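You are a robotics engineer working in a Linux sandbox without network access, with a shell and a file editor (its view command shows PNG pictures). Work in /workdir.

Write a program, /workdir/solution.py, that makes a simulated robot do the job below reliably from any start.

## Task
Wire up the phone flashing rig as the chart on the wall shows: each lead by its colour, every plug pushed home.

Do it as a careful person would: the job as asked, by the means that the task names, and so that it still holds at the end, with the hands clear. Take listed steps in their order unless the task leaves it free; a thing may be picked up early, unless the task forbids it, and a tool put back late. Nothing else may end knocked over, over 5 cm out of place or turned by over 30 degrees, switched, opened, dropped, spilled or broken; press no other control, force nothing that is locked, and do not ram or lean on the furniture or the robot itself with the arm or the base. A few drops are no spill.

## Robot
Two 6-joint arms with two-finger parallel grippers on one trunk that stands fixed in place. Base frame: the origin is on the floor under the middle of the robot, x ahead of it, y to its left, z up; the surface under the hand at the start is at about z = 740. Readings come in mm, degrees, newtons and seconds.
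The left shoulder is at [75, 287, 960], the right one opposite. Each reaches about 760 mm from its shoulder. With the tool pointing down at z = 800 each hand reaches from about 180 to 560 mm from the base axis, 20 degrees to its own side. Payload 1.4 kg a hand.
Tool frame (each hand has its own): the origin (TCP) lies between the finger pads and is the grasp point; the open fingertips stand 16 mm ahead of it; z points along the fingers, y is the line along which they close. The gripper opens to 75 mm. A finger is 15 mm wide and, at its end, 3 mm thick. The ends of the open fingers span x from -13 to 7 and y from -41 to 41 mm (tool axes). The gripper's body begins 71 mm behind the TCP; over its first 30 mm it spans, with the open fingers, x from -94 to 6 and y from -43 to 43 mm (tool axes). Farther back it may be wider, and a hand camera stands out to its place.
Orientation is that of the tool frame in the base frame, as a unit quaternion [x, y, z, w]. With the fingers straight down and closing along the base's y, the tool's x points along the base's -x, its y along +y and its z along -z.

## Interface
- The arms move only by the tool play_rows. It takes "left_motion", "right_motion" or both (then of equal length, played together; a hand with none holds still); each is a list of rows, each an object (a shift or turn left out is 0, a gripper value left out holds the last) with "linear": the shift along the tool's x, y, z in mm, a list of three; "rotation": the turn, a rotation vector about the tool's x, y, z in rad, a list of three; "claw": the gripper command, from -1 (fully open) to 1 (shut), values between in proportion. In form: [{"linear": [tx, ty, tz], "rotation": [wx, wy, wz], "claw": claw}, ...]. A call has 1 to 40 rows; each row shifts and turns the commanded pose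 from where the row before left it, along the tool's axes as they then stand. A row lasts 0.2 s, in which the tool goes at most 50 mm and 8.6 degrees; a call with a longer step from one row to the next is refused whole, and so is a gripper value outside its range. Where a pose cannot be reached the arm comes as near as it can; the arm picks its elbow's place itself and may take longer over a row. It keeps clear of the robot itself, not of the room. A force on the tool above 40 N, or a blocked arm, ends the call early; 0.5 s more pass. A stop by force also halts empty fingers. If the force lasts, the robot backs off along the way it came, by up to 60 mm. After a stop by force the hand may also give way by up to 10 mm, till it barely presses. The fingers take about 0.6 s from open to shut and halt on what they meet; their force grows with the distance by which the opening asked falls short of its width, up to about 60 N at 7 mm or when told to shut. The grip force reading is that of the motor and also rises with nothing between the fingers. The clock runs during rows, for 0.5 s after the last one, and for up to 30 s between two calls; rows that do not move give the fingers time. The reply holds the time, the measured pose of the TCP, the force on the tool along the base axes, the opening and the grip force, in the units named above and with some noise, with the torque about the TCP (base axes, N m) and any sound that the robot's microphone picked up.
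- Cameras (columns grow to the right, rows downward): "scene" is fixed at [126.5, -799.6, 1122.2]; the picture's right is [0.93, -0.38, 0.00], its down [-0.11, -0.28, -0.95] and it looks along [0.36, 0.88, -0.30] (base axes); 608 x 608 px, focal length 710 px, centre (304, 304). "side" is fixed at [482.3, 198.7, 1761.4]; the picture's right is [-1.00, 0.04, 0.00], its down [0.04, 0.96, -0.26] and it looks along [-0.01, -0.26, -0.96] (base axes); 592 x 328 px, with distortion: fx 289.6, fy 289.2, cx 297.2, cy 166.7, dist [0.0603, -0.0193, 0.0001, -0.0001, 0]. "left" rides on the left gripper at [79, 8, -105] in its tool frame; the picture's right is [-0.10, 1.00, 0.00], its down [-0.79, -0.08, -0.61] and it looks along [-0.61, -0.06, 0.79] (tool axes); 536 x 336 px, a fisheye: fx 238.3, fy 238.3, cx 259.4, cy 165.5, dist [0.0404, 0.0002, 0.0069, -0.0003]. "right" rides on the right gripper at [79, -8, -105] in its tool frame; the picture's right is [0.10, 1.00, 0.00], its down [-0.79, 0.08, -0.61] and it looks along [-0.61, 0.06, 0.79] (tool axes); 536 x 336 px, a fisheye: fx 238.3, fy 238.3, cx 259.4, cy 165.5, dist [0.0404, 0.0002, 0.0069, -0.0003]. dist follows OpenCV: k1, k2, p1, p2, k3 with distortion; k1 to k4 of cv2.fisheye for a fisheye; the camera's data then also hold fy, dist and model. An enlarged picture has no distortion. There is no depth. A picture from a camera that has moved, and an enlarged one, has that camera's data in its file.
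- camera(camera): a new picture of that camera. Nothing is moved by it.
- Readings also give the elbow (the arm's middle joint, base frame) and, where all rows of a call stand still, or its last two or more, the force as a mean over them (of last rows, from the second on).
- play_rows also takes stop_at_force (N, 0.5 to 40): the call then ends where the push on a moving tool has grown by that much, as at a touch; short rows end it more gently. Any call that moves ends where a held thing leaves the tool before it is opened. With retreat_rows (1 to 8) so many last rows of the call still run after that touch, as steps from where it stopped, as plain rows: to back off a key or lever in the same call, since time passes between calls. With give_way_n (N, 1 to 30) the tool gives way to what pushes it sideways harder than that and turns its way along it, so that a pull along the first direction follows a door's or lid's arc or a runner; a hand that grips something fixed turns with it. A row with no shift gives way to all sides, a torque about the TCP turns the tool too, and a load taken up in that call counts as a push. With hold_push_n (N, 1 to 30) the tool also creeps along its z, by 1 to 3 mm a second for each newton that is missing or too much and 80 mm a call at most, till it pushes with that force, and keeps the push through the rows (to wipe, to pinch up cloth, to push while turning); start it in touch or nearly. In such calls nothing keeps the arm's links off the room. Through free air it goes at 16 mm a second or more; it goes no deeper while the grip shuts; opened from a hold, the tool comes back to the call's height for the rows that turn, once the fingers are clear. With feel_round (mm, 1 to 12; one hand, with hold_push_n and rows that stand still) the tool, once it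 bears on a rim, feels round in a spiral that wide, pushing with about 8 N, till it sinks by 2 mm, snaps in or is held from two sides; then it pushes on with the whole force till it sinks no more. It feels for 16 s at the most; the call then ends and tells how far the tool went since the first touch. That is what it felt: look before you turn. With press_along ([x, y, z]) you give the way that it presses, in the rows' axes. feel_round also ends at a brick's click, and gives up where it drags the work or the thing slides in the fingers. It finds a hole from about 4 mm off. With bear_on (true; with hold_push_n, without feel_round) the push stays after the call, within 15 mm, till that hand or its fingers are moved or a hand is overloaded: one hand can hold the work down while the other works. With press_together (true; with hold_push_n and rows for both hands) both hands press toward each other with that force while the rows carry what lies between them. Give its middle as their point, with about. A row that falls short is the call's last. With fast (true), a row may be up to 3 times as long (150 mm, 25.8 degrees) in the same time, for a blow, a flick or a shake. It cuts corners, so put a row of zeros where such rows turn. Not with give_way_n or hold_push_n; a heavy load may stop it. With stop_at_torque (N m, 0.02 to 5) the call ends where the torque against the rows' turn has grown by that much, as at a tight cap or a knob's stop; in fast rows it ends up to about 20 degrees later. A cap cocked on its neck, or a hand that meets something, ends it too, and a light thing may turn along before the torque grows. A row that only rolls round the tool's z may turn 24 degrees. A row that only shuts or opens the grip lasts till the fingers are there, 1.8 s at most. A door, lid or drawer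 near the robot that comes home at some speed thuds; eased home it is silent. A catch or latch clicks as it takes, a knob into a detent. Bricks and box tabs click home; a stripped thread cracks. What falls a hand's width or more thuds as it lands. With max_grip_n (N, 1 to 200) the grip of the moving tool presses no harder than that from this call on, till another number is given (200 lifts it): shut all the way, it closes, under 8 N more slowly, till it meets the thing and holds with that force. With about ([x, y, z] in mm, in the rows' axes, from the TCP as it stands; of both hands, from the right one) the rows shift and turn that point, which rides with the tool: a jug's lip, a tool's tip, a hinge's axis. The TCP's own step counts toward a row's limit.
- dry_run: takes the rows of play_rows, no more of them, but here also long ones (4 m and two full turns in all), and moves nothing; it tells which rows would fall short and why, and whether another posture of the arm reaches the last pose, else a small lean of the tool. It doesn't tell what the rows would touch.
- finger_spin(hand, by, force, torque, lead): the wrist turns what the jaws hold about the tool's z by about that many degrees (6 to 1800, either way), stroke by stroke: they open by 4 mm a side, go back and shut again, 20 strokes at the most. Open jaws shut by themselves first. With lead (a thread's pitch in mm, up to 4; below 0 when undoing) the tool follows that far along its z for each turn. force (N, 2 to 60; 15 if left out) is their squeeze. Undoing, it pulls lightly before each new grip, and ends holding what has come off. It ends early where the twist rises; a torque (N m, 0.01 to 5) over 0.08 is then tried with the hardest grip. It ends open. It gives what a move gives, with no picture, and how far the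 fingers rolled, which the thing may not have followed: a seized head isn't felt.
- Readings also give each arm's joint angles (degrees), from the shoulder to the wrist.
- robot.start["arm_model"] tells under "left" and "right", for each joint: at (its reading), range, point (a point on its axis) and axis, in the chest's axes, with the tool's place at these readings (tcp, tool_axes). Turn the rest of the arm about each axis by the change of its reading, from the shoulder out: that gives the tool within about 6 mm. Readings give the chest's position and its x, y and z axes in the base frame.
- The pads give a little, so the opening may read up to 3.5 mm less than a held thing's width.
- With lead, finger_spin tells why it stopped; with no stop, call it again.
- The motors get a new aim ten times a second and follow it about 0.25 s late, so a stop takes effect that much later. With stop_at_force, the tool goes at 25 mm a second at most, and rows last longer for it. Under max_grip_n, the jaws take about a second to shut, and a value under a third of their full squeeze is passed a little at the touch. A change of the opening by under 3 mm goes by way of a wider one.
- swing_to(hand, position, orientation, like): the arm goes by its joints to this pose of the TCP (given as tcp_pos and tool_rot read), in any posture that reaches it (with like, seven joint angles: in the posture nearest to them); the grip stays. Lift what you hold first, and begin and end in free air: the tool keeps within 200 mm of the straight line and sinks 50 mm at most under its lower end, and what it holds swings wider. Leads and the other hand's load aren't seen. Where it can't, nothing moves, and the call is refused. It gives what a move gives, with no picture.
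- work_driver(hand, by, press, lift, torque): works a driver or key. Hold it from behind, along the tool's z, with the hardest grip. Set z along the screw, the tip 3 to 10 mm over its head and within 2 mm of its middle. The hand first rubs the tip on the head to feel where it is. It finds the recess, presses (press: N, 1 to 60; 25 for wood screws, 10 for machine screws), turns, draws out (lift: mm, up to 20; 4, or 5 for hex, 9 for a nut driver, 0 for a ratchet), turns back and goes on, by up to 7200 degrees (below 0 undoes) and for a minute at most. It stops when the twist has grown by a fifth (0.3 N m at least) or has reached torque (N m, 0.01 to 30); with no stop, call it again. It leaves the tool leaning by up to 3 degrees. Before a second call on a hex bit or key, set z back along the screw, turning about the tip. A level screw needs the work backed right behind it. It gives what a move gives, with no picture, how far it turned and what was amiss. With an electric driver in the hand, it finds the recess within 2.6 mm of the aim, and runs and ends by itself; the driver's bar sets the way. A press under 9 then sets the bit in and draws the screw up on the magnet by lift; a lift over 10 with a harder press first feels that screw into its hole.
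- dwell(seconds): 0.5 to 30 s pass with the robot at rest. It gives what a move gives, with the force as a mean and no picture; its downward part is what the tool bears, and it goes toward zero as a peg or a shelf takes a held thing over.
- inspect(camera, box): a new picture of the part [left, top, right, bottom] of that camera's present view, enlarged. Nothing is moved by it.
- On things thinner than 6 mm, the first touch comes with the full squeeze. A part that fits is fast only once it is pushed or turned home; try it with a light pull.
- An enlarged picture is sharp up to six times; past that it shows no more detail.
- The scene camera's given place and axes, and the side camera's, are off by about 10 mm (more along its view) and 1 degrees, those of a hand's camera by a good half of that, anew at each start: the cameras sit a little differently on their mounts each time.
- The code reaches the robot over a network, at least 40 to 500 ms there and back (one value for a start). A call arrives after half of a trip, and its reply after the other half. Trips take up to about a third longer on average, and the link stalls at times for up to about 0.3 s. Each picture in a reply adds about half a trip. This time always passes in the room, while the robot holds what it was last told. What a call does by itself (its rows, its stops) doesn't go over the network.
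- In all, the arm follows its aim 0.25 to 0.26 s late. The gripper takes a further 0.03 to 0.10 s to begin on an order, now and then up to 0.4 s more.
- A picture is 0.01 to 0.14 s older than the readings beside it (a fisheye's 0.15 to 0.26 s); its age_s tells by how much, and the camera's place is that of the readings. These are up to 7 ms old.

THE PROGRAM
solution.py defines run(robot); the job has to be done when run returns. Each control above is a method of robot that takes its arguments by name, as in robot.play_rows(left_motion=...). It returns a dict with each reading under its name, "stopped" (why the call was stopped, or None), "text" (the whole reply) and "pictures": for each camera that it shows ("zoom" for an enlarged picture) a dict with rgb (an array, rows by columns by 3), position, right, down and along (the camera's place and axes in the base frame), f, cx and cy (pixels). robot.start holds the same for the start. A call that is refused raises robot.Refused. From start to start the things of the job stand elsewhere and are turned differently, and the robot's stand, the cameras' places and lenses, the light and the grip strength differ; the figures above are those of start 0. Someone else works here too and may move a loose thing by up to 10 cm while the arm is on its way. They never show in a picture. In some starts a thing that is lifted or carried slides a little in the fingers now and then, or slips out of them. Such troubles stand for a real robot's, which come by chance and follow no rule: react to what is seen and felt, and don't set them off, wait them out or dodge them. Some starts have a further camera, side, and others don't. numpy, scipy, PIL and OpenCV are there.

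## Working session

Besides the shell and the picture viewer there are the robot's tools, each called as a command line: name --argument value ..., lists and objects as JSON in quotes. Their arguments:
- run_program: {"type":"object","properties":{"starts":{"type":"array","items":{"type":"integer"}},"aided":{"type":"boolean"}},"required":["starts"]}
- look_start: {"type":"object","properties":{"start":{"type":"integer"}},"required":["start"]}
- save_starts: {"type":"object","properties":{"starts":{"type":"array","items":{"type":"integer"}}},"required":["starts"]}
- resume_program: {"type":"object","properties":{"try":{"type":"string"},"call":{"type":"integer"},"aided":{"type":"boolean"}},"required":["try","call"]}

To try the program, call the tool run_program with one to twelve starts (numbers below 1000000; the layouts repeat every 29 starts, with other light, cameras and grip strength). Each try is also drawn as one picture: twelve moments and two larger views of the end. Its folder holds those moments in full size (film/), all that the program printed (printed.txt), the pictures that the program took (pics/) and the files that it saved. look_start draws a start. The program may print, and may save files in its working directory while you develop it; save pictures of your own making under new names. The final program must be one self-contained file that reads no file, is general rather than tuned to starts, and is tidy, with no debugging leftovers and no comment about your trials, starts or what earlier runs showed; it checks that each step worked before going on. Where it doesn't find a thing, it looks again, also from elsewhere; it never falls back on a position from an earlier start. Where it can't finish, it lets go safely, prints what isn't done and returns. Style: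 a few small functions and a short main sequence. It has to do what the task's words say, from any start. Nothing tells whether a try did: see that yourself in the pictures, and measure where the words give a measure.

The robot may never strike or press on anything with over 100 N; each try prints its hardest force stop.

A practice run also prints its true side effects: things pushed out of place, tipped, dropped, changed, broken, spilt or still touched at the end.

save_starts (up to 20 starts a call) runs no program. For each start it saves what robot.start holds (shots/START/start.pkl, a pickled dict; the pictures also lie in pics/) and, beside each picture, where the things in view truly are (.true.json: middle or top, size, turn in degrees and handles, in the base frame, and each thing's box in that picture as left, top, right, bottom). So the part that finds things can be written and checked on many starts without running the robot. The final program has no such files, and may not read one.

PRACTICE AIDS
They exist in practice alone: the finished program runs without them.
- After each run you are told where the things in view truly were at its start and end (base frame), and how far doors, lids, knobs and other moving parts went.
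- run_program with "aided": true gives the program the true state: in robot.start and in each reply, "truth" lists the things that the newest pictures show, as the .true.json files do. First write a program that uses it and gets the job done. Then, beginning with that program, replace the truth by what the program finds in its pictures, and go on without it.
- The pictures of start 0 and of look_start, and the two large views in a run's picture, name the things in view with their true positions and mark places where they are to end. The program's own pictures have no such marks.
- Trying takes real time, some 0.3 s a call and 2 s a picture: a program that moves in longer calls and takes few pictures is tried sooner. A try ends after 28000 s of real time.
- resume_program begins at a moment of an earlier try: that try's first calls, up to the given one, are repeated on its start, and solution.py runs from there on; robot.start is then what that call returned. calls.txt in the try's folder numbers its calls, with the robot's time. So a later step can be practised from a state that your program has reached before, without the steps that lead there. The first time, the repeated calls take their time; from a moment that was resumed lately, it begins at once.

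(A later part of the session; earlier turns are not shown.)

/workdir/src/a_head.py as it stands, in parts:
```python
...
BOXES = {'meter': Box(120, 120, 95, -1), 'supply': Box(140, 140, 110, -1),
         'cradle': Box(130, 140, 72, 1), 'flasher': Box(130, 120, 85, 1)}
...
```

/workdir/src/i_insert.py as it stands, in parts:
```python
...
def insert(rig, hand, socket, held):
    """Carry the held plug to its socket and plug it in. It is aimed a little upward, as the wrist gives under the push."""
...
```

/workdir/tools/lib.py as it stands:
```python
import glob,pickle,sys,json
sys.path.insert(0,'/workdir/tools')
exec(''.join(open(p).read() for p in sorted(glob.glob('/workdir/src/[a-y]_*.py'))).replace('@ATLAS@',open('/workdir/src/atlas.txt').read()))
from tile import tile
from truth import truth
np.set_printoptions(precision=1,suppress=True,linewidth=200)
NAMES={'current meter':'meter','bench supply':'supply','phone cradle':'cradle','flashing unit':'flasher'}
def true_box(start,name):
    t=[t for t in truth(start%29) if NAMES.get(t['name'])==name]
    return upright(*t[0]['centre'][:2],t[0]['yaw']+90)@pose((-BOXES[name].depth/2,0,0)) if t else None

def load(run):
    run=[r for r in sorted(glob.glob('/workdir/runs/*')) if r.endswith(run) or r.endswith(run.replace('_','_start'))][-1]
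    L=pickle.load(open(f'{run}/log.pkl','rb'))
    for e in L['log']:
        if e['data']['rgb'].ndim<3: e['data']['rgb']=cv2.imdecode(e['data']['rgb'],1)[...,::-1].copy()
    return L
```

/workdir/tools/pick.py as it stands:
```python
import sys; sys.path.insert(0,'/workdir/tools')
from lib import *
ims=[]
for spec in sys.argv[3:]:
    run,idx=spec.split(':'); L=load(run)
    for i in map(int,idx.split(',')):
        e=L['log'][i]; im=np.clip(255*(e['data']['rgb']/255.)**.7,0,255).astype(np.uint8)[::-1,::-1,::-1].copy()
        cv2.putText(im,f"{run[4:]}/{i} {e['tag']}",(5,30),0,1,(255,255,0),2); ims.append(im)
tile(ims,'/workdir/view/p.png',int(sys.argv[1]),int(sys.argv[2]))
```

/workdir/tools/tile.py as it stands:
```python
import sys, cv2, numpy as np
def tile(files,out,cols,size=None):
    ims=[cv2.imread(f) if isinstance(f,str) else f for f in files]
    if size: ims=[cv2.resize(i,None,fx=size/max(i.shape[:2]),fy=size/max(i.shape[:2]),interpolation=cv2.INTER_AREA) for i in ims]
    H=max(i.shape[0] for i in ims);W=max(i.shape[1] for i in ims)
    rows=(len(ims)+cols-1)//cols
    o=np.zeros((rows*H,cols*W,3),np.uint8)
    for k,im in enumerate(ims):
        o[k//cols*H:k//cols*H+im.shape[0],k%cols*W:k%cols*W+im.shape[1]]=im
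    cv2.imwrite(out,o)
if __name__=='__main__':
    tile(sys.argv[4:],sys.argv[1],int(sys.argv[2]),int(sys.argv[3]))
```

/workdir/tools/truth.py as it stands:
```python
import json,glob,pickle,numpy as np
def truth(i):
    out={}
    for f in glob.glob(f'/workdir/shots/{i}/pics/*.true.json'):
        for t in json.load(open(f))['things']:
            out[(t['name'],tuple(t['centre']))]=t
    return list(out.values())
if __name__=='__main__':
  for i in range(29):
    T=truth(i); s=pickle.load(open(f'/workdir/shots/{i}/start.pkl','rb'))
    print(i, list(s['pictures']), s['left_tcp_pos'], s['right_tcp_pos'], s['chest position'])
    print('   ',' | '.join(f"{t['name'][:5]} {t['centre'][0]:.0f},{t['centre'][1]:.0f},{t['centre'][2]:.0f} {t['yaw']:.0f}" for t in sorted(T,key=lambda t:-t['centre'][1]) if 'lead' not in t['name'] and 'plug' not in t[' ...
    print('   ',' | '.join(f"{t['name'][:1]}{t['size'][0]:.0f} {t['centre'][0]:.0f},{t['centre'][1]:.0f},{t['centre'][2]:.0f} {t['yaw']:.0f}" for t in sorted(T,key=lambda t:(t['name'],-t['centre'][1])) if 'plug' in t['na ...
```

```bash
cd /workdir && python3 - <<'E'
import sys; sys.path.insert(0,'tools')
from lib import *
print('out from faces / y rel. meter; L then R')
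for i in range(29):
    B={n:true_box(i,n) for n in BOXES}; K=[(k,b) for k,b in enumerate(B.values()) if b is not None]
    face=np.mean([b[0,3] for k,b in K]); ym=np.mean([b[1,3]+170*k for k,b in K])
    T=truth(i); s=f'{i:2d} f{face:.0f} ym{ym:.0f} '
    for c in ('red','white','orange','green'):
        P=sorted([t for t in T if t['name']==c+' plug'],key=lambda t:-t['centre'][1])
        s+=f'| {c[0]} '+' '.join(f"{face-t['centre'][0]:3.0f}/{t['centre'][1]-ym:4.0f}" for t in P)
    print(s)
E
python3 tools/pick.py 5 310 016_6:135,138 016_15:118 016_7:108,109 016_26:39,41,43,45,47 016_12:74,76,77,122 016_1:83
```

```text
out from faces / y rel. meter; L then R
 0 f489 ym202 | r  79/  46  52/-445| w  63/ -57  95/-547| o 153/ 132 161/-362| g 151/  36 210/-453
 1 f496 ym257 | r  28/ 139  46/-341| w  94/ -92  39/-580| o  15/   9 133/-460| g 183/ -39 231/-529
 2 f487 ym306 | r  66/  36  53/-457| w  78/ -75  66/-566| o 172/  90 115/-400| g 186/ -76 155/-567
 3 f483 ym158 | r  25/  76  47/-417| w  78/-102  61/-594| o 151/  11  99/-479| g 166/-123 107/-611
 4 f486 ym255 | r  43/ 148  46/-345| w  74/  -1  66/-493| o 139/  30 181/-462| g  29/-132  69/-621
 5 f492 ym155 | r 108/ 111  49/-372| w  52/ -54  75/-541| o 150/  83 122/-409| g 140/  -4 214/-489
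 6 f528 ym151 | r -24/ 155  33/-334| w  48/ -65  31/-540| o  52/  29 107/-450| g 220/ -77  91/-551
 7 f537 ym199 | r  46/  29  93/-460| w  85/ -46  52/-533| o 130/ 104  50/-377| g  79/ -78 208/-543
 8 f487 ym260 | r  15/ 136  43/-357| w  89/  21  97/-470| o 108/ -79 108/-573| g 247/ -29 154/-512
 9 f534 ym352 | r  40/  87  44/-407| w  66/ -85  64/-577| o  78/  61  86/-433| g 165/  28 162/-464
10 f481 ym345 | r  97/ 137  43/-338| w  55/  -4 104/-490| o 172/  72 110/-417| g 195/-103  47/-559
11 f539 ym149 | r  52/ 101  34/-392| w 207/ -26  66/-497| o  87/  20 108/-470| g 160/  52 210/-437
12 f480 ym250 | r  50/  61  40/-426| w 106/ -96  15/-573| o 180/  68 114/-421| g  58/ -51  52/-501
13 f488 ym354 | r  60/  51  45/-442| w  69/ -19  62/-511| o  99/  64 202/-418| g 165/  -3 191/-494
14 f488 ym353 | r  62/ 109  55/-384| w 181/  10  57/-466| o 123/  20 191/-467| g 183/-157  71/-634
15 f487 ym251 | r  22/ 115  25/-377| w  64/ -37  57/-529| o 106/  46 124/-447| g 172/  -7 205/-498
16 f492 ym249 | r 105/ 152  29/-335| w  86/ -71  75/-561| o  68/  22 197/-453| g 176/  46 152/-445
17 f488 ym253 | r  44/   7  39/-487| w  76/ -83  64/-575| o 103/ 149 227/-314| g 166/ -43 199/-515
18 f489 ym251 | r  37/ 112  32/-380| w  13/-102  71/-590| o 167/  55  99/-434| g 184/-103 208/-593
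19 f487 ym248 | r  59/ 146  49/-343| w  10/  64  67/-421| o  90/ 121 121/-371| g 125/  49 158/-442
20 f485 ym202 | r  49/ 124  50/-369| w  71/ -61  37/-550| o  80/  26 181/-457| g 209/  17 246/-473
21 f530 ym156 | r  43/ 145  47/-349| w 140/   7  53/-476| o  97/  87 150/-404| g 168/-160  41/-635
22 f487 ym250 | r  58/  29  61/-465| w  33/-112  63/-602| o 133/  50 178/-440| g 217/ -79 136/-563
23 f492 ym153 | r  97/ 106  54/-385| w 100/  -1  82/-493| o 150/  75 189/-417| g 199/-104 160/-594
24 f488 ym252 | r  45/ 160  42/-329| w 130/  38 172/-452| o  72/  35  60/-456| g 153/-130  85/-617
25 f484 ym301 | r  39/ 131  18/-362| w  68/ -52  37/-543| o 109/  85 112/-409| g 197/ -20 174/-511
26 f527 ym352 | r  54/  61  40/-432| w 169/  22  70/-451| o 125/  94 184/-395| g 122/ -95  67/-579
27 f535 ym253 | r  66/ 146  45/-347| w  88/ -49 106/-540| o 146/ 100 124/-393| g 143/-120 143/-612
28 f495 ym251 | r  51/ 122  71/-370| w 142/  25  40/-456| o 181/  57 119/-433| g 221/  41 256/-449
```

View /workdir/view/p.png

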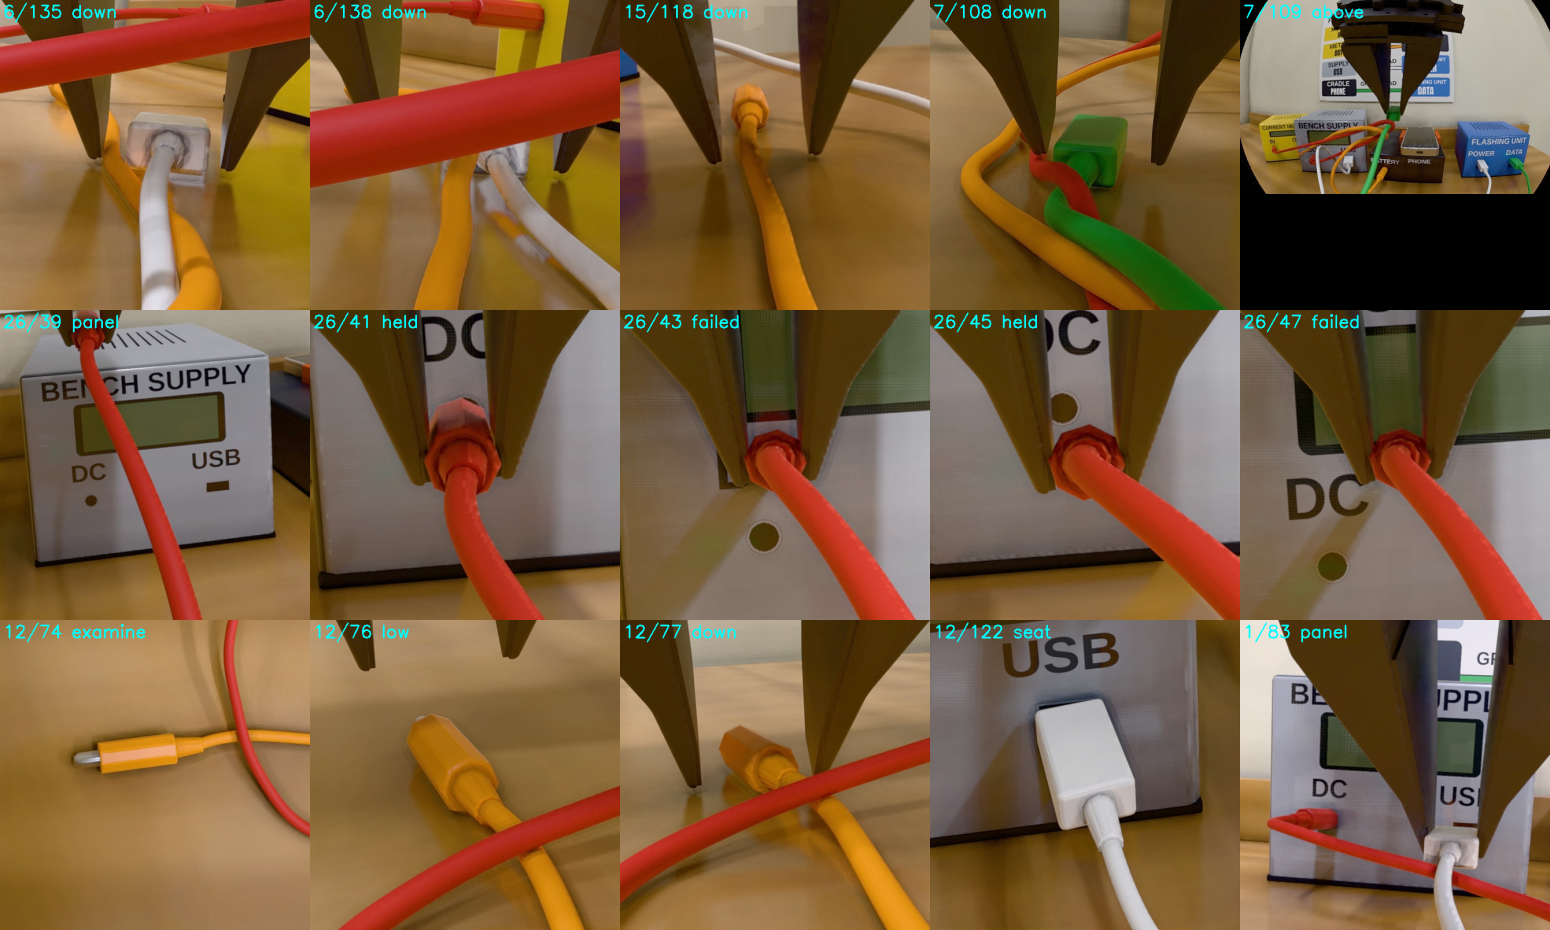

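```bash
cd /workdir; ls; ls runs; wc -l src/*.py; cat src/a_head.py src/b_hand.py
```

```text
pics
runs
shots
solution.py
src
start0
tools
view
003_start6
004_start6
006_start1
007_start1
007_start16
008_start0
008_start16
008_start7
008_start9
009_start16
010_start12
010_start20
010_start26
010_start7
011_start20
012_start20
013_start20
014_start20
015_start1
015_start20
015_start6
016_start0
016_start1
016_start12
016_start15
016_start20
016_start26
016_start6
016_start7
  106 src/a_head.py
  122 src/b_hand.py
  101 src/c_face.py
  108 src/d_calib.py
  189 src/e_plug.py
   90 src/f_plan.py
   62 src/g_find.py
  114 src/h_take.py
  144 src/i_insert.py
   47 src/x_main.py
   68 src/y_log.py
 1151 total
"""Wire up the phone flashing rig: calibrate on the boxes, then fetch each plug and push it home by sight and feel."""
import base64
import lzma
from collections import namedtuple
from itertools import islice, product

import cv2
import numpy as np
from scipy.spatial.transform import Rotation

TABLE = 740.0
CLEAR = 890.0  # a tool at this height passes over the boxes
Box = namedtuple('Box', 'width depth height ink')
BOXES = {'meter': Box(120, 120, 95, -1), 'supply': Box(140, 140, 110, -1),
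         'cradle': Box(130, 140, 72, 1), 'flasher': Box(130, 120, 85, 1)}

# The print on the four front panels, 2 px a mm: 0 bare, 1 ink, 2 glass or trim.
PANELS = dict(zip(BOXES, np.frombuffer(lzma.decompress(base64.b64decode('''
@ATLAS@
''')), np.uint8).reshape(4, 184, 280)))


class Trouble(Exception):
    """A step did not work out."""


# ---------------------------------------------------------------- geometry

def pose(place=(0, 0, 0), turn=(0, 0, 0)):
    """The 4x4 pose at a place, turned by a rotation vector in degrees."""
    matrix = np.eye(4)
    matrix[:3, :3] = cv2.Rodrigues(np.radians(np.asarray(turn, float)))[0]
    matrix[:3, 3] = place
    return matrix


def twist(matrix):
    """A pose as six numbers: its place and its rotation vector in degrees."""
    return np.r_[matrix[:3, 3], Rotation.from_matrix(matrix[:3, :3]).as_rotvec(degrees=True)]


def nudge(six):
    return pose(six[:3], six[3:6])


def inverse(matrix):
    return np.linalg.inv(matrix)


def apply(matrix, points):
    return np.asarray(points, float) @ matrix[:3, :3].T + matrix[:3, 3]


def shifted(matrix, by):
    return pose(by) @ matrix


def distance(one, other, axes=3):
    return np.linalg.norm(one[:axes, 3] - other[:axes, 3])


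def heading(matrix):
    return np.degrees(np.arctan2(matrix[1, 0], matrix[0, 0]))


def upright(x, y, yaw, z=TABLE):
    return pose((x, y, z), (0, 0, yaw))


def aimed(place, yaw, tilt, lean=0):
    """The tool pointing down, tilted forward along the heading yaw and leaning to the side."""
    return pose(place, (0, 0, yaw)) @ pose(turn=(lean, 0, 0)) @ pose(turn=(0, 180 - tilt, 0))


def settle(misses, values, doubts, rounds=12):
    """Robust least squares. The misses come in units of their expected size; the values lie near 0, within their doubts."""
    values, prior = np.array(values, float), np.diag(1 / np.asarray(doubts, float))
    for turn in range(rounds):
        miss = misses(values)
        slopes = np.transpose([(misses(values + step) - miss) / 1e-3 for step in np.eye(len(values)) * 1e-3])
        scale = max(1.5, 2 * np.median(np.abs(miss)) * (turn < rounds / 2))
        weights = 1 / np.sqrt(1 + (miss / scale) ** 2)
        values -= np.linalg.lstsq(np.r_[slopes * weights[:, None], prior], np.r_[miss * weights, prior @ values], rcond=None)[0]
    return values, misses(values)


class Picture:
    """A picture with the pose of its camera."""

    def __init__(self, data, place):
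        self.data, self.rgb, self.pose = data, data['rgb'], place

    def project(self, points):
        local, data = apply(inverse(self.pose), points), self.data
        if data.get('model') == 'fisheye':
            radius = np.hypot(local[..., 0], local[..., 1]) + 1e-9
            angle = np.arctan2(radius, local[..., 2])
            scale = angle * np.polyval([*data['dist'][::-1], 1], angle ** 2) / radius
        else:
            scale = 1 / np.maximum(local[..., 2], 1)
        return local[..., :2] * scale[..., None] * data['f'] + (data['cx'], data['cy'])

    def sample(self, points):
        """The colours seen at a grid of points in space."""
        return cv2.remap(self.rgb, self.project(points).astype(np.float32), None, cv2.INTER_LINEAR)


# ---------------------------------------------------------------- the arms

class Hand:
    """One arm with its camera. Its poses are the readings corrected by the calibration."""
    JOINTS = [0, 1, 3, 4, 5, 6]

    def __init__(self, robot, side):
        self.robot, self.side, self.reply = robot, side, robot.start
        self.sign = 1 if side == 'left' else -1
        model, chest = robot.start['arm_model'][side], np.array(robot.start['chest position'])
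        self.zero, self.limits, self.axes, self.pivots = (
            np.array(model[key], float)[self.JOINTS] for key in ('at', 'range', 'axis', 'point'))
        self.pivots += chest
        self.axes /= np.linalg.norm(self.axes, axis=1)[:, None]
        self.flange = pose(chest + model['tcp'], Rotation.from_matrix(np.transpose(model['tool_axes'])).as_rotvec(True))
        data = robot.start['pictures'][side]
        self.lens = data
        self.nominal_mount = inverse(self.read_pose()) @ self.given_camera(data)
        self.mount, self.offsets = self.nominal_mount, np.zeros(6)

    def reading(self, name):
        return self.reply[f'{self.side}_{name}']

    def joints(self):
        return np.array(self.reading('joint angles'))[self.JOINTS]

    def read_pose(self):
        return pose(self.reading('tcp_pos'), Rotation.from_quat(self.reading('tool_rot')).as_rotvec(True))

    @staticmethod
    def given_camera(data):
        axes = np.transpose([data['right'], data['down'], data['along']])
        return pose(data['position'], Rotation.from_matrix(axes).as_rotvec(True))

    def forward(self, joints):
        """The tool's pose at these joint angles, and how it moves per degree of each."""
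        chain, lines = np.eye(4), []
        for axis, pivot, angle in zip(self.axes, self.pivots, joints - self.zero):
            lines.append((chain[:3, :3] @ axis, apply(chain, pivot)))
            turn = pose(turn=axis * angle)
            turn[:3, 3] = pivot - turn[:3, :3] @ pivot
            chain = chain @ turn
        tool = chain @ self.flange
        axes, pivots = np.transpose(lines, (1, 0, 2))
        return tool, np.c_[np.radians(np.cross(axes, tool[:3, 3] - pivots)), axes].T

    def solve(self, goal):
        """The joint readings that bring the tool to the goal, and the degrees left to the nearest joint limit."""
        joints = np.array([0, 30, 90, 40, 90, 0.0])
        for _ in range(40):
            tool, jacobian = self.forward(joints + self.offsets)
            error = np.r_[goal[:3, 3] - tool[:3, 3], twist(goal @ inverse(tool))[3:]]
            if np.abs(error).max() < 0.01:
                return joints, min((joints - self.limits[:, 0]).min(), (self.limits[:, 1] - joints).min())
            step = np.linalg.lstsq(jacobian, error, rcond=None)[0]
            joints = joints + step * min(1, 20 / np.abs(step).max())
        return joints, -90

    def correction(self, joints, offsets):
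        return self.forward(joints + offsets)[0] @ inverse(self.forward(joints)[0])

    def pose(self):
        return self.correction(self.joints(), self.offsets) @ self.read_pose()

    def play(self, rows, **options):
        self.reply = self.robot.play_rows(**{f'{self.side}_motion': rows}, **options)
        return self.reply['stopped']

    def rows_to(self, goal, step):
        start = self.read_pose()
        end = inverse(self.correction(self.solve(goal)[0], self.offsets)) @ goal
        shift, turn = np.split(twist(inverse(start) @ end), 2)
        count = int(np.clip(np.ceil(max(np.linalg.norm(shift) / step, np.linalg.norm(turn) / 7)), 1, 38))
        return [{'linear': (shift @ pose(turn=turn * i / count)[:3, :3] / count).tolist(),
                 'rotation': np.radians(turn / count).tolist()} for i in range(count)]

    def move(self, goal, within=10.0, step=30.0, tries=5):
        """Go straight to the goal, and take up what the soft joints leave over."""
        for _ in range(tries):
            if self.play(self.rows_to(goal, step) + [{}]):
                raise Trouble(f"the {self.side} hand was stopped: {self.reply['stopped']}")
            miss = twist(inverse(goal) @ self.pose())
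            if max(np.linalg.norm(miss[:3]), np.linalg.norm(miss[3:])) < within:
                return
            if np.linalg.norm(self.reading('force')) > 22:
                raise Trouble(f'the {self.side} hand is held back')

    def travel(self, goal, within=10.0):
        """Go to the goal by way of a height that clears the boxes."""
        for place in (self.pose(), goal):
            if place[2, 3] < CLEAR - 15:
                self.move(shifted(place, (0, 0, CLEAR - place[2, 3])), tries=1)
        self.move(goal, within)

    def margin(self, *goals):
        """The degrees by which the joints stay within their limits, and short of a stretched elbow, at these goals."""
        return min(min(margin, joints[2] - 20) for joints, margin in map(self.solve, goals))

    def grip(self, gap):
        self.play([{'claw': float(1 - gap / 37.5)}, {}])
        return self.reading('finger_gap')

    def picture(self, data):
        picture = Picture(data, self.pose() @ self.mount)
        picture.joints, picture.tool = self.joints(), self.read_pose()
        return picture

    def look(self):
        return self.picture(self.robot.camera(camera=self.side)['pictures'][self.side])

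    def zoom(self, points):
        """An enlarged picture that takes in these points."""
        pixels = self.picture(self.lens).project(points)
        size = np.array(self.lens['rgb'].shape[1::-1])
        half = np.clip(np.ptp(pixels, axis=0).max() / 2, 40, size.min() / 2 - 1)
        middle = np.clip((pixels.min(0) + pixels.max(0)) / 2, half, size - half)
        return self.picture(self.enlarge(np.r_[middle - half, middle + half]))

    def enlarge(self, box):
        return self.robot.inspect(camera=self.side, box=[int(edge) for edge in box])['pictures']['zoom']
```

```bash
cd /workdir; cat src/c_face.py src/d_calib.py
```

```text
# ---------------------------------------------------------------- seeing the boxes
# A box's frame lies at the foot of its front panel, in the middle: x into the box, y to the left, z up.
PANEL_MIDDLE = np.array([0, 0, 55])


def panel_grid(scale, side=0, rim=0):
    """The points of a panel's picture at so many px a mm, with margins in mm."""
    y, z = np.meshgrid(70 + side - (np.arange(round((140 + 2 * side) * scale)) + 0.5) / scale,
                       110 + rim - (np.arange(round((92 + 2 * rim) * scale)) + 0.5) / scale)
    return np.dstack([0 * y, y, z])


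def detail(grey, scale):
    grey = grey.astype(np.float32)
    return cv2.GaussianBlur(grey, (0, 0), max(0.6, 0.25 * scale)) - cv2.GaussianBlur(grey, (0, 0), 2.5 * scale)


def seen_print(picture, place, grid, scale):
    return detail(np.log(picture.sample(apply(place, grid))[..., :2].mean(2) + 25), scale)


def known_print(name, scale):
    ink = np.float32([0, 1, 0.6])[PANELS[name]] * BOXES[name].ink
    return detail(cv2.resize(ink, None, fx=scale / 2, fy=scale / 2,
                             interpolation=cv2.INTER_AREA if scale < 2 else cv2.INTER_LINEAR), scale)


def search_panel(picture, name, guess, side, rim, variants):
    """Slide a panel's print over the picture, on planes near the guess; gives the best match and its pose."""
    rows, columns = np.nonzero(PANELS[name])
    top, left = rows.min() // 2, columns.min() // 2
    template = known_print(name, 1)[top:rows.max() // 2 + 1, left:columns.max() // 2 + 1]
    grid, best = panel_grid(1, side, rim), (0, guess)
    sight = apply(guess, PANEL_MIDDLE) - picture.pose[:3, 3]
    for farther, roll, yaw in variants:
        place = shifted(guess, sight * farther / sight[0]) @ pose(PANEL_MIDDLE, (roll, 0, yaw)) @ pose(-PANEL_MIDDLE)
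        scores = cv2.matchTemplate(seen_print(picture, place, grid, 1), template, cv2.TM_CCOEFF_NORMED)
        _, score, _, (column, row) = cv2.minMaxLoc(scores[top:top + 2 * rim + 1, left:left + 2 * side + 1])
        if score > best[0]:
            best = score, place @ pose((0, side - column, rim - row))
    return best


def patch_corners(name, template):
    """Where the print has 12 mm squares with edges both ways."""
    strength = cv2.cornerMinEigenVal(template, 40)
    trim = cv2.dilate(np.uint8(PANELS[name] == 2), np.ones((25, 25), np.uint8))
    return [(row - 24, column - 24) for row in range(24, 345, 16) for column in range(24, 537, 24)
            if strength[row, column] > 0.08 * strength.max() and not trim[row // 2, column // 2]]


def match_patches(picture, place, template, corners, reach):
    """Points of the print, and the pixels at which the picture shows them."""
    seen, pairs = seen_print(picture, place, panel_grid(4, reach, reach), 4), []
    for row, column in corners:
        scores = cv2.matchTemplate(seen[row:row + 48 + 8 * reach, column:column + 48 + 8 * reach],
                                   template[row:row + 48, column:column + 48], cv2.TM_CCOEFF_NORMED)
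        _, score, _, (x, y) = cv2.minMaxLoc(scores)
        if score > 0.7 and 0 < min(x, y) and max(x, y) < 8 * reach:
            fine = [(a - c) / (2 * (a - 2 * b + c) - 1e-9) for a, b, c in (scores[y, x - 1:x + 2], scores[y - 1:y + 2, x])]
            point = np.array([0, 64 - column / 4, 104 - row / 4])
            pairs.append((point, point + (0, reach - (x + fine[0]) / 4, reach - (y + fine[1]) / 4)))
    points, found = np.reshape(pairs, (-1, 2, 3)).transpose(1, 0, 2)
    return points, picture.project(apply(place, found))


def fit_panel(picture, name, guess, doubt, reaches=(4, 2, 1)):
    """The box's pose from its print, or None. The guess's turn is trusted to within doubt degrees."""
    template, place = known_print(name, 4), guess
    corners = patch_corners(name, template)
    px_per_mm = picture.data['f'] / np.linalg.norm(guess[:3, 3] - picture.pose[:3, 3])
    for reach in reaches:
        points, pixels = match_patches(picture, place, template, corners, reach)
        if len(points) < 8:
            return None

        def misses(six):
            return (picture.project(apply(guess @ nudge(six), points)) - pixels).ravel() / (0.15 * px_per_mm)
        six, left = settle(misses, twist(inverse(guess) @ place), [100] * 3 + [doubt] * 3)
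        place = guess @ nudge(six)
    good = np.hypot(*left.reshape(-1, 2).T) < 2
    picture.note = (int(good.sum()), len(points), len(corners))
    return place if good.sum() >= max(8, 0.6 * len(points)) and np.ptp(points[good, 1]) > 20 else None


def find_panel(picture, name, guess, spread):
    """A rough pose of a box that stands within about spread mm of the guess, or None."""
    depths = [x for x in range(-72, 73, 12) if abs(x) <= spread]
    score, place = search_panel(picture, name, guess, spread + 10, 45, product(depths, (-4, 0, 4), (-12, 0, 12)))
    for size in (1, 0.5):
        steps = [(-size * step, 0, size * step) for step in (7, 2, 6)]
        score, place = search_panel(picture, name, place, 10, 10, product(*steps))
    picture.score = score
    return place if score > 0.45 else None


def panel_outline(name, place, margin):
    half, top = BOXES[name].width / 2 + margin, BOXES[name].height + margin
    return apply(place, [(0, y, z) for y in (-half, half) for z in (15 - margin, top)])


# ---------------------------------------------------------------- calibration
FINGERTIPS = np.array([[3.5, -41.4, 16.0], [3.5, 41.4, 16.0]])
Sighting = namedtuple('Sighting', 'hand joints slack name box')


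def rest(hand):
    hand.travel(aimed((370, 400 * hand.sign, 960), 20 * hand.sign, 50))


def see_fingertips(hand):
    """Where the open fingertips show in the hand's camera, against two stretches of wall: x/z and y/z of each."""
    greys = []
    for yaw, tilt in ((15, 60), (30, 70)):
        hand.move(aimed((380, 400 * hand.sign, 980), yaw * hand.sign, tilt))
        picture = hand.picture(hand.enlarge((160, 70, 360, 270)))
        log('tips', hand, picture)
        greys.append(cv2.GaussianBlur(picture.rgb.max(2), (0, 0), 1))
    grey = np.max(greys, axis=0)
    _, labels, stats, _ = cv2.connectedComponentsWithStats(np.uint8(grey < 0.55 * np.percentile(grey, 70)))
    fingers = np.isin(labels, [i for i in np.unique(labels[-1]) if i and stats[i, cv2.CC_STAT_AREA] > 3000])
    tops = np.where(fingers.any(0), fingers.argmax(0), len(grey))
    tips = []
    for columns in np.array_split(np.arange(len(tops)), 2):
        top = tops[columns].min()
        tips.append((columns[tops[columns] <= top + 2].mean(), top))
    return (np.array(tips) - (picture.data['cx'], picture.data['cy'])) / picture.data['f']


def sight_box(hand, name, guess, spread):
    """Look closely at a box's panel; gives its pose, or None."""
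    picture = hand.zoom(panel_outline(name, guess, spread / 2 + 10))
    rough = find_panel(picture, name, guess, spread)
    place = None if rough is None else fit_panel(picture, name, rough, 15)
    log('sight', hand, picture, name, place)
    return place


def view_of(box, yaw=0, tilt=50, lean=0):
    """A pose from which the panel shows just below the fingertips."""
    return box @ aimed(PANEL_MIDDLE, yaw, tilt, lean) @ pose((-9, 0, -120))


def level(place):
    return upright(place[0, 3], place[1, 3], heading(place))


def calibrate(hands, sightings, boxes):
    """Fit the joints' offsets, the cameras' mounts and the boxes' places to all that was seen."""
    names, middle = sorted({s.name for s in sightings}), pose(PANEL_MIDDLE)

    def misses(values):
        places = {name: upright(*three) for name, three in zip(names, values[24:].reshape(-1, 3))}
        parts = []
        for hand, own in zip(hands, values[:24].reshape(2, 12)):
            mount = hand.nominal_mount @ nudge(own)
            tips = apply(inverse(mount), FINGERTIPS)
            parts.append((tips[:, :2] / tips[:, 2:] - hand.tips).ravel() / 0.002)
            for s in (s for s in sightings if s.hand is hand):
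                seen = hand.forward(s.joints + own[6:])[0] @ s.slack @ mount @ s.box
                parts.append(twist(inverse(places[s.name] @ middle) @ seen @ middle) / (2.5, 3, 2, 0.5, 0.7, 0.5))
        return np.concatenate(parts)
    start = [(*twist(inverse(hand.nominal_mount) @ hand.mount), *hand.offsets) for hand in hands]
    start += [(*boxes[name][:2, 3], heading(boxes[name])) for name in names]
    doubts = [9, 9, 9, 0.8, 0.8, 0.8, 1, 1.2, 1.2, 5, 3, 3] * 2 + [1e4] * 3 * len(names)
    values, left = settle(misses, np.concatenate(start), doubts, 4)
    for hand, own in zip(hands, values[:24].reshape(2, 12)):
        hand.mount, hand.offsets = hand.nominal_mount @ nudge(own), own[6:]
    boxes.update({name: upright(*three) for name, three in zip(names, values[24:].reshape(-1, 3))})


def search_boxes(hand, names):
    """Rough poses of these boxes, from wide pictures."""
    found = {}
    for y in (130, 30, 230):
        hand.move(aimed((380, y * hand.sign, 900), 0, 50))
        picture = hand.look()
        for name in set(names) - set(found):
            place = find_panel(picture, name, upright(500, 255 - 170 * list(BOXES).index(name), 0), 180)
            if place is not None:
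                found[name] = level(place)
        if len(found) == len(names):
            return found
    raise Trouble(f'the {" and the ".join(set(names) - set(found))} could not be found')


def survey(hands):
    """Find the four boxes, and calibrate both arms on them."""
    views = ((1, 0, 50, 0, 0), (0, 0, 50, 0, 0), (0, 30, 45, 15, 0), (0, -25, 38, -15, 0), (0, 0, 45, 0, 90),
             (1, -30, 55, 10, 0), (1, 25, 45, -15, 0), (2, -15, 45, 0, 0), (1, -10, 35, 0, 70))
    boxes, sightings = {}, []
    for hand in hands:
        hand.tips = see_fingertips(hand)
    calibrate(hands, sightings, boxes)
    for hand in hands:
        names = list(BOXES)[::hand.sign][:3]
        boxes.update(search_boxes(hand, [name for name in names if name not in boxes]))
        for index, yaw, tilt, lean, back in views:
            name = names[index]
            hand.move(view_of(boxes[name], yaw * hand.sign, tilt, lean * hand.sign) @ pose((0, 0, -back)))
            place = sight_box(hand, name, boxes[name], 36)
            if place is not None:
                slack = inverse(hand.forward(hand.joints())[0]) @ hand.read_pose()
                sightings.append(Sighting(hand, hand.joints(), slack, name, inverse(hand.pose() @ hand.mount) @ place))
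                calibrate(hands, sightings, boxes)
        rest(hand)
    return boxes
```

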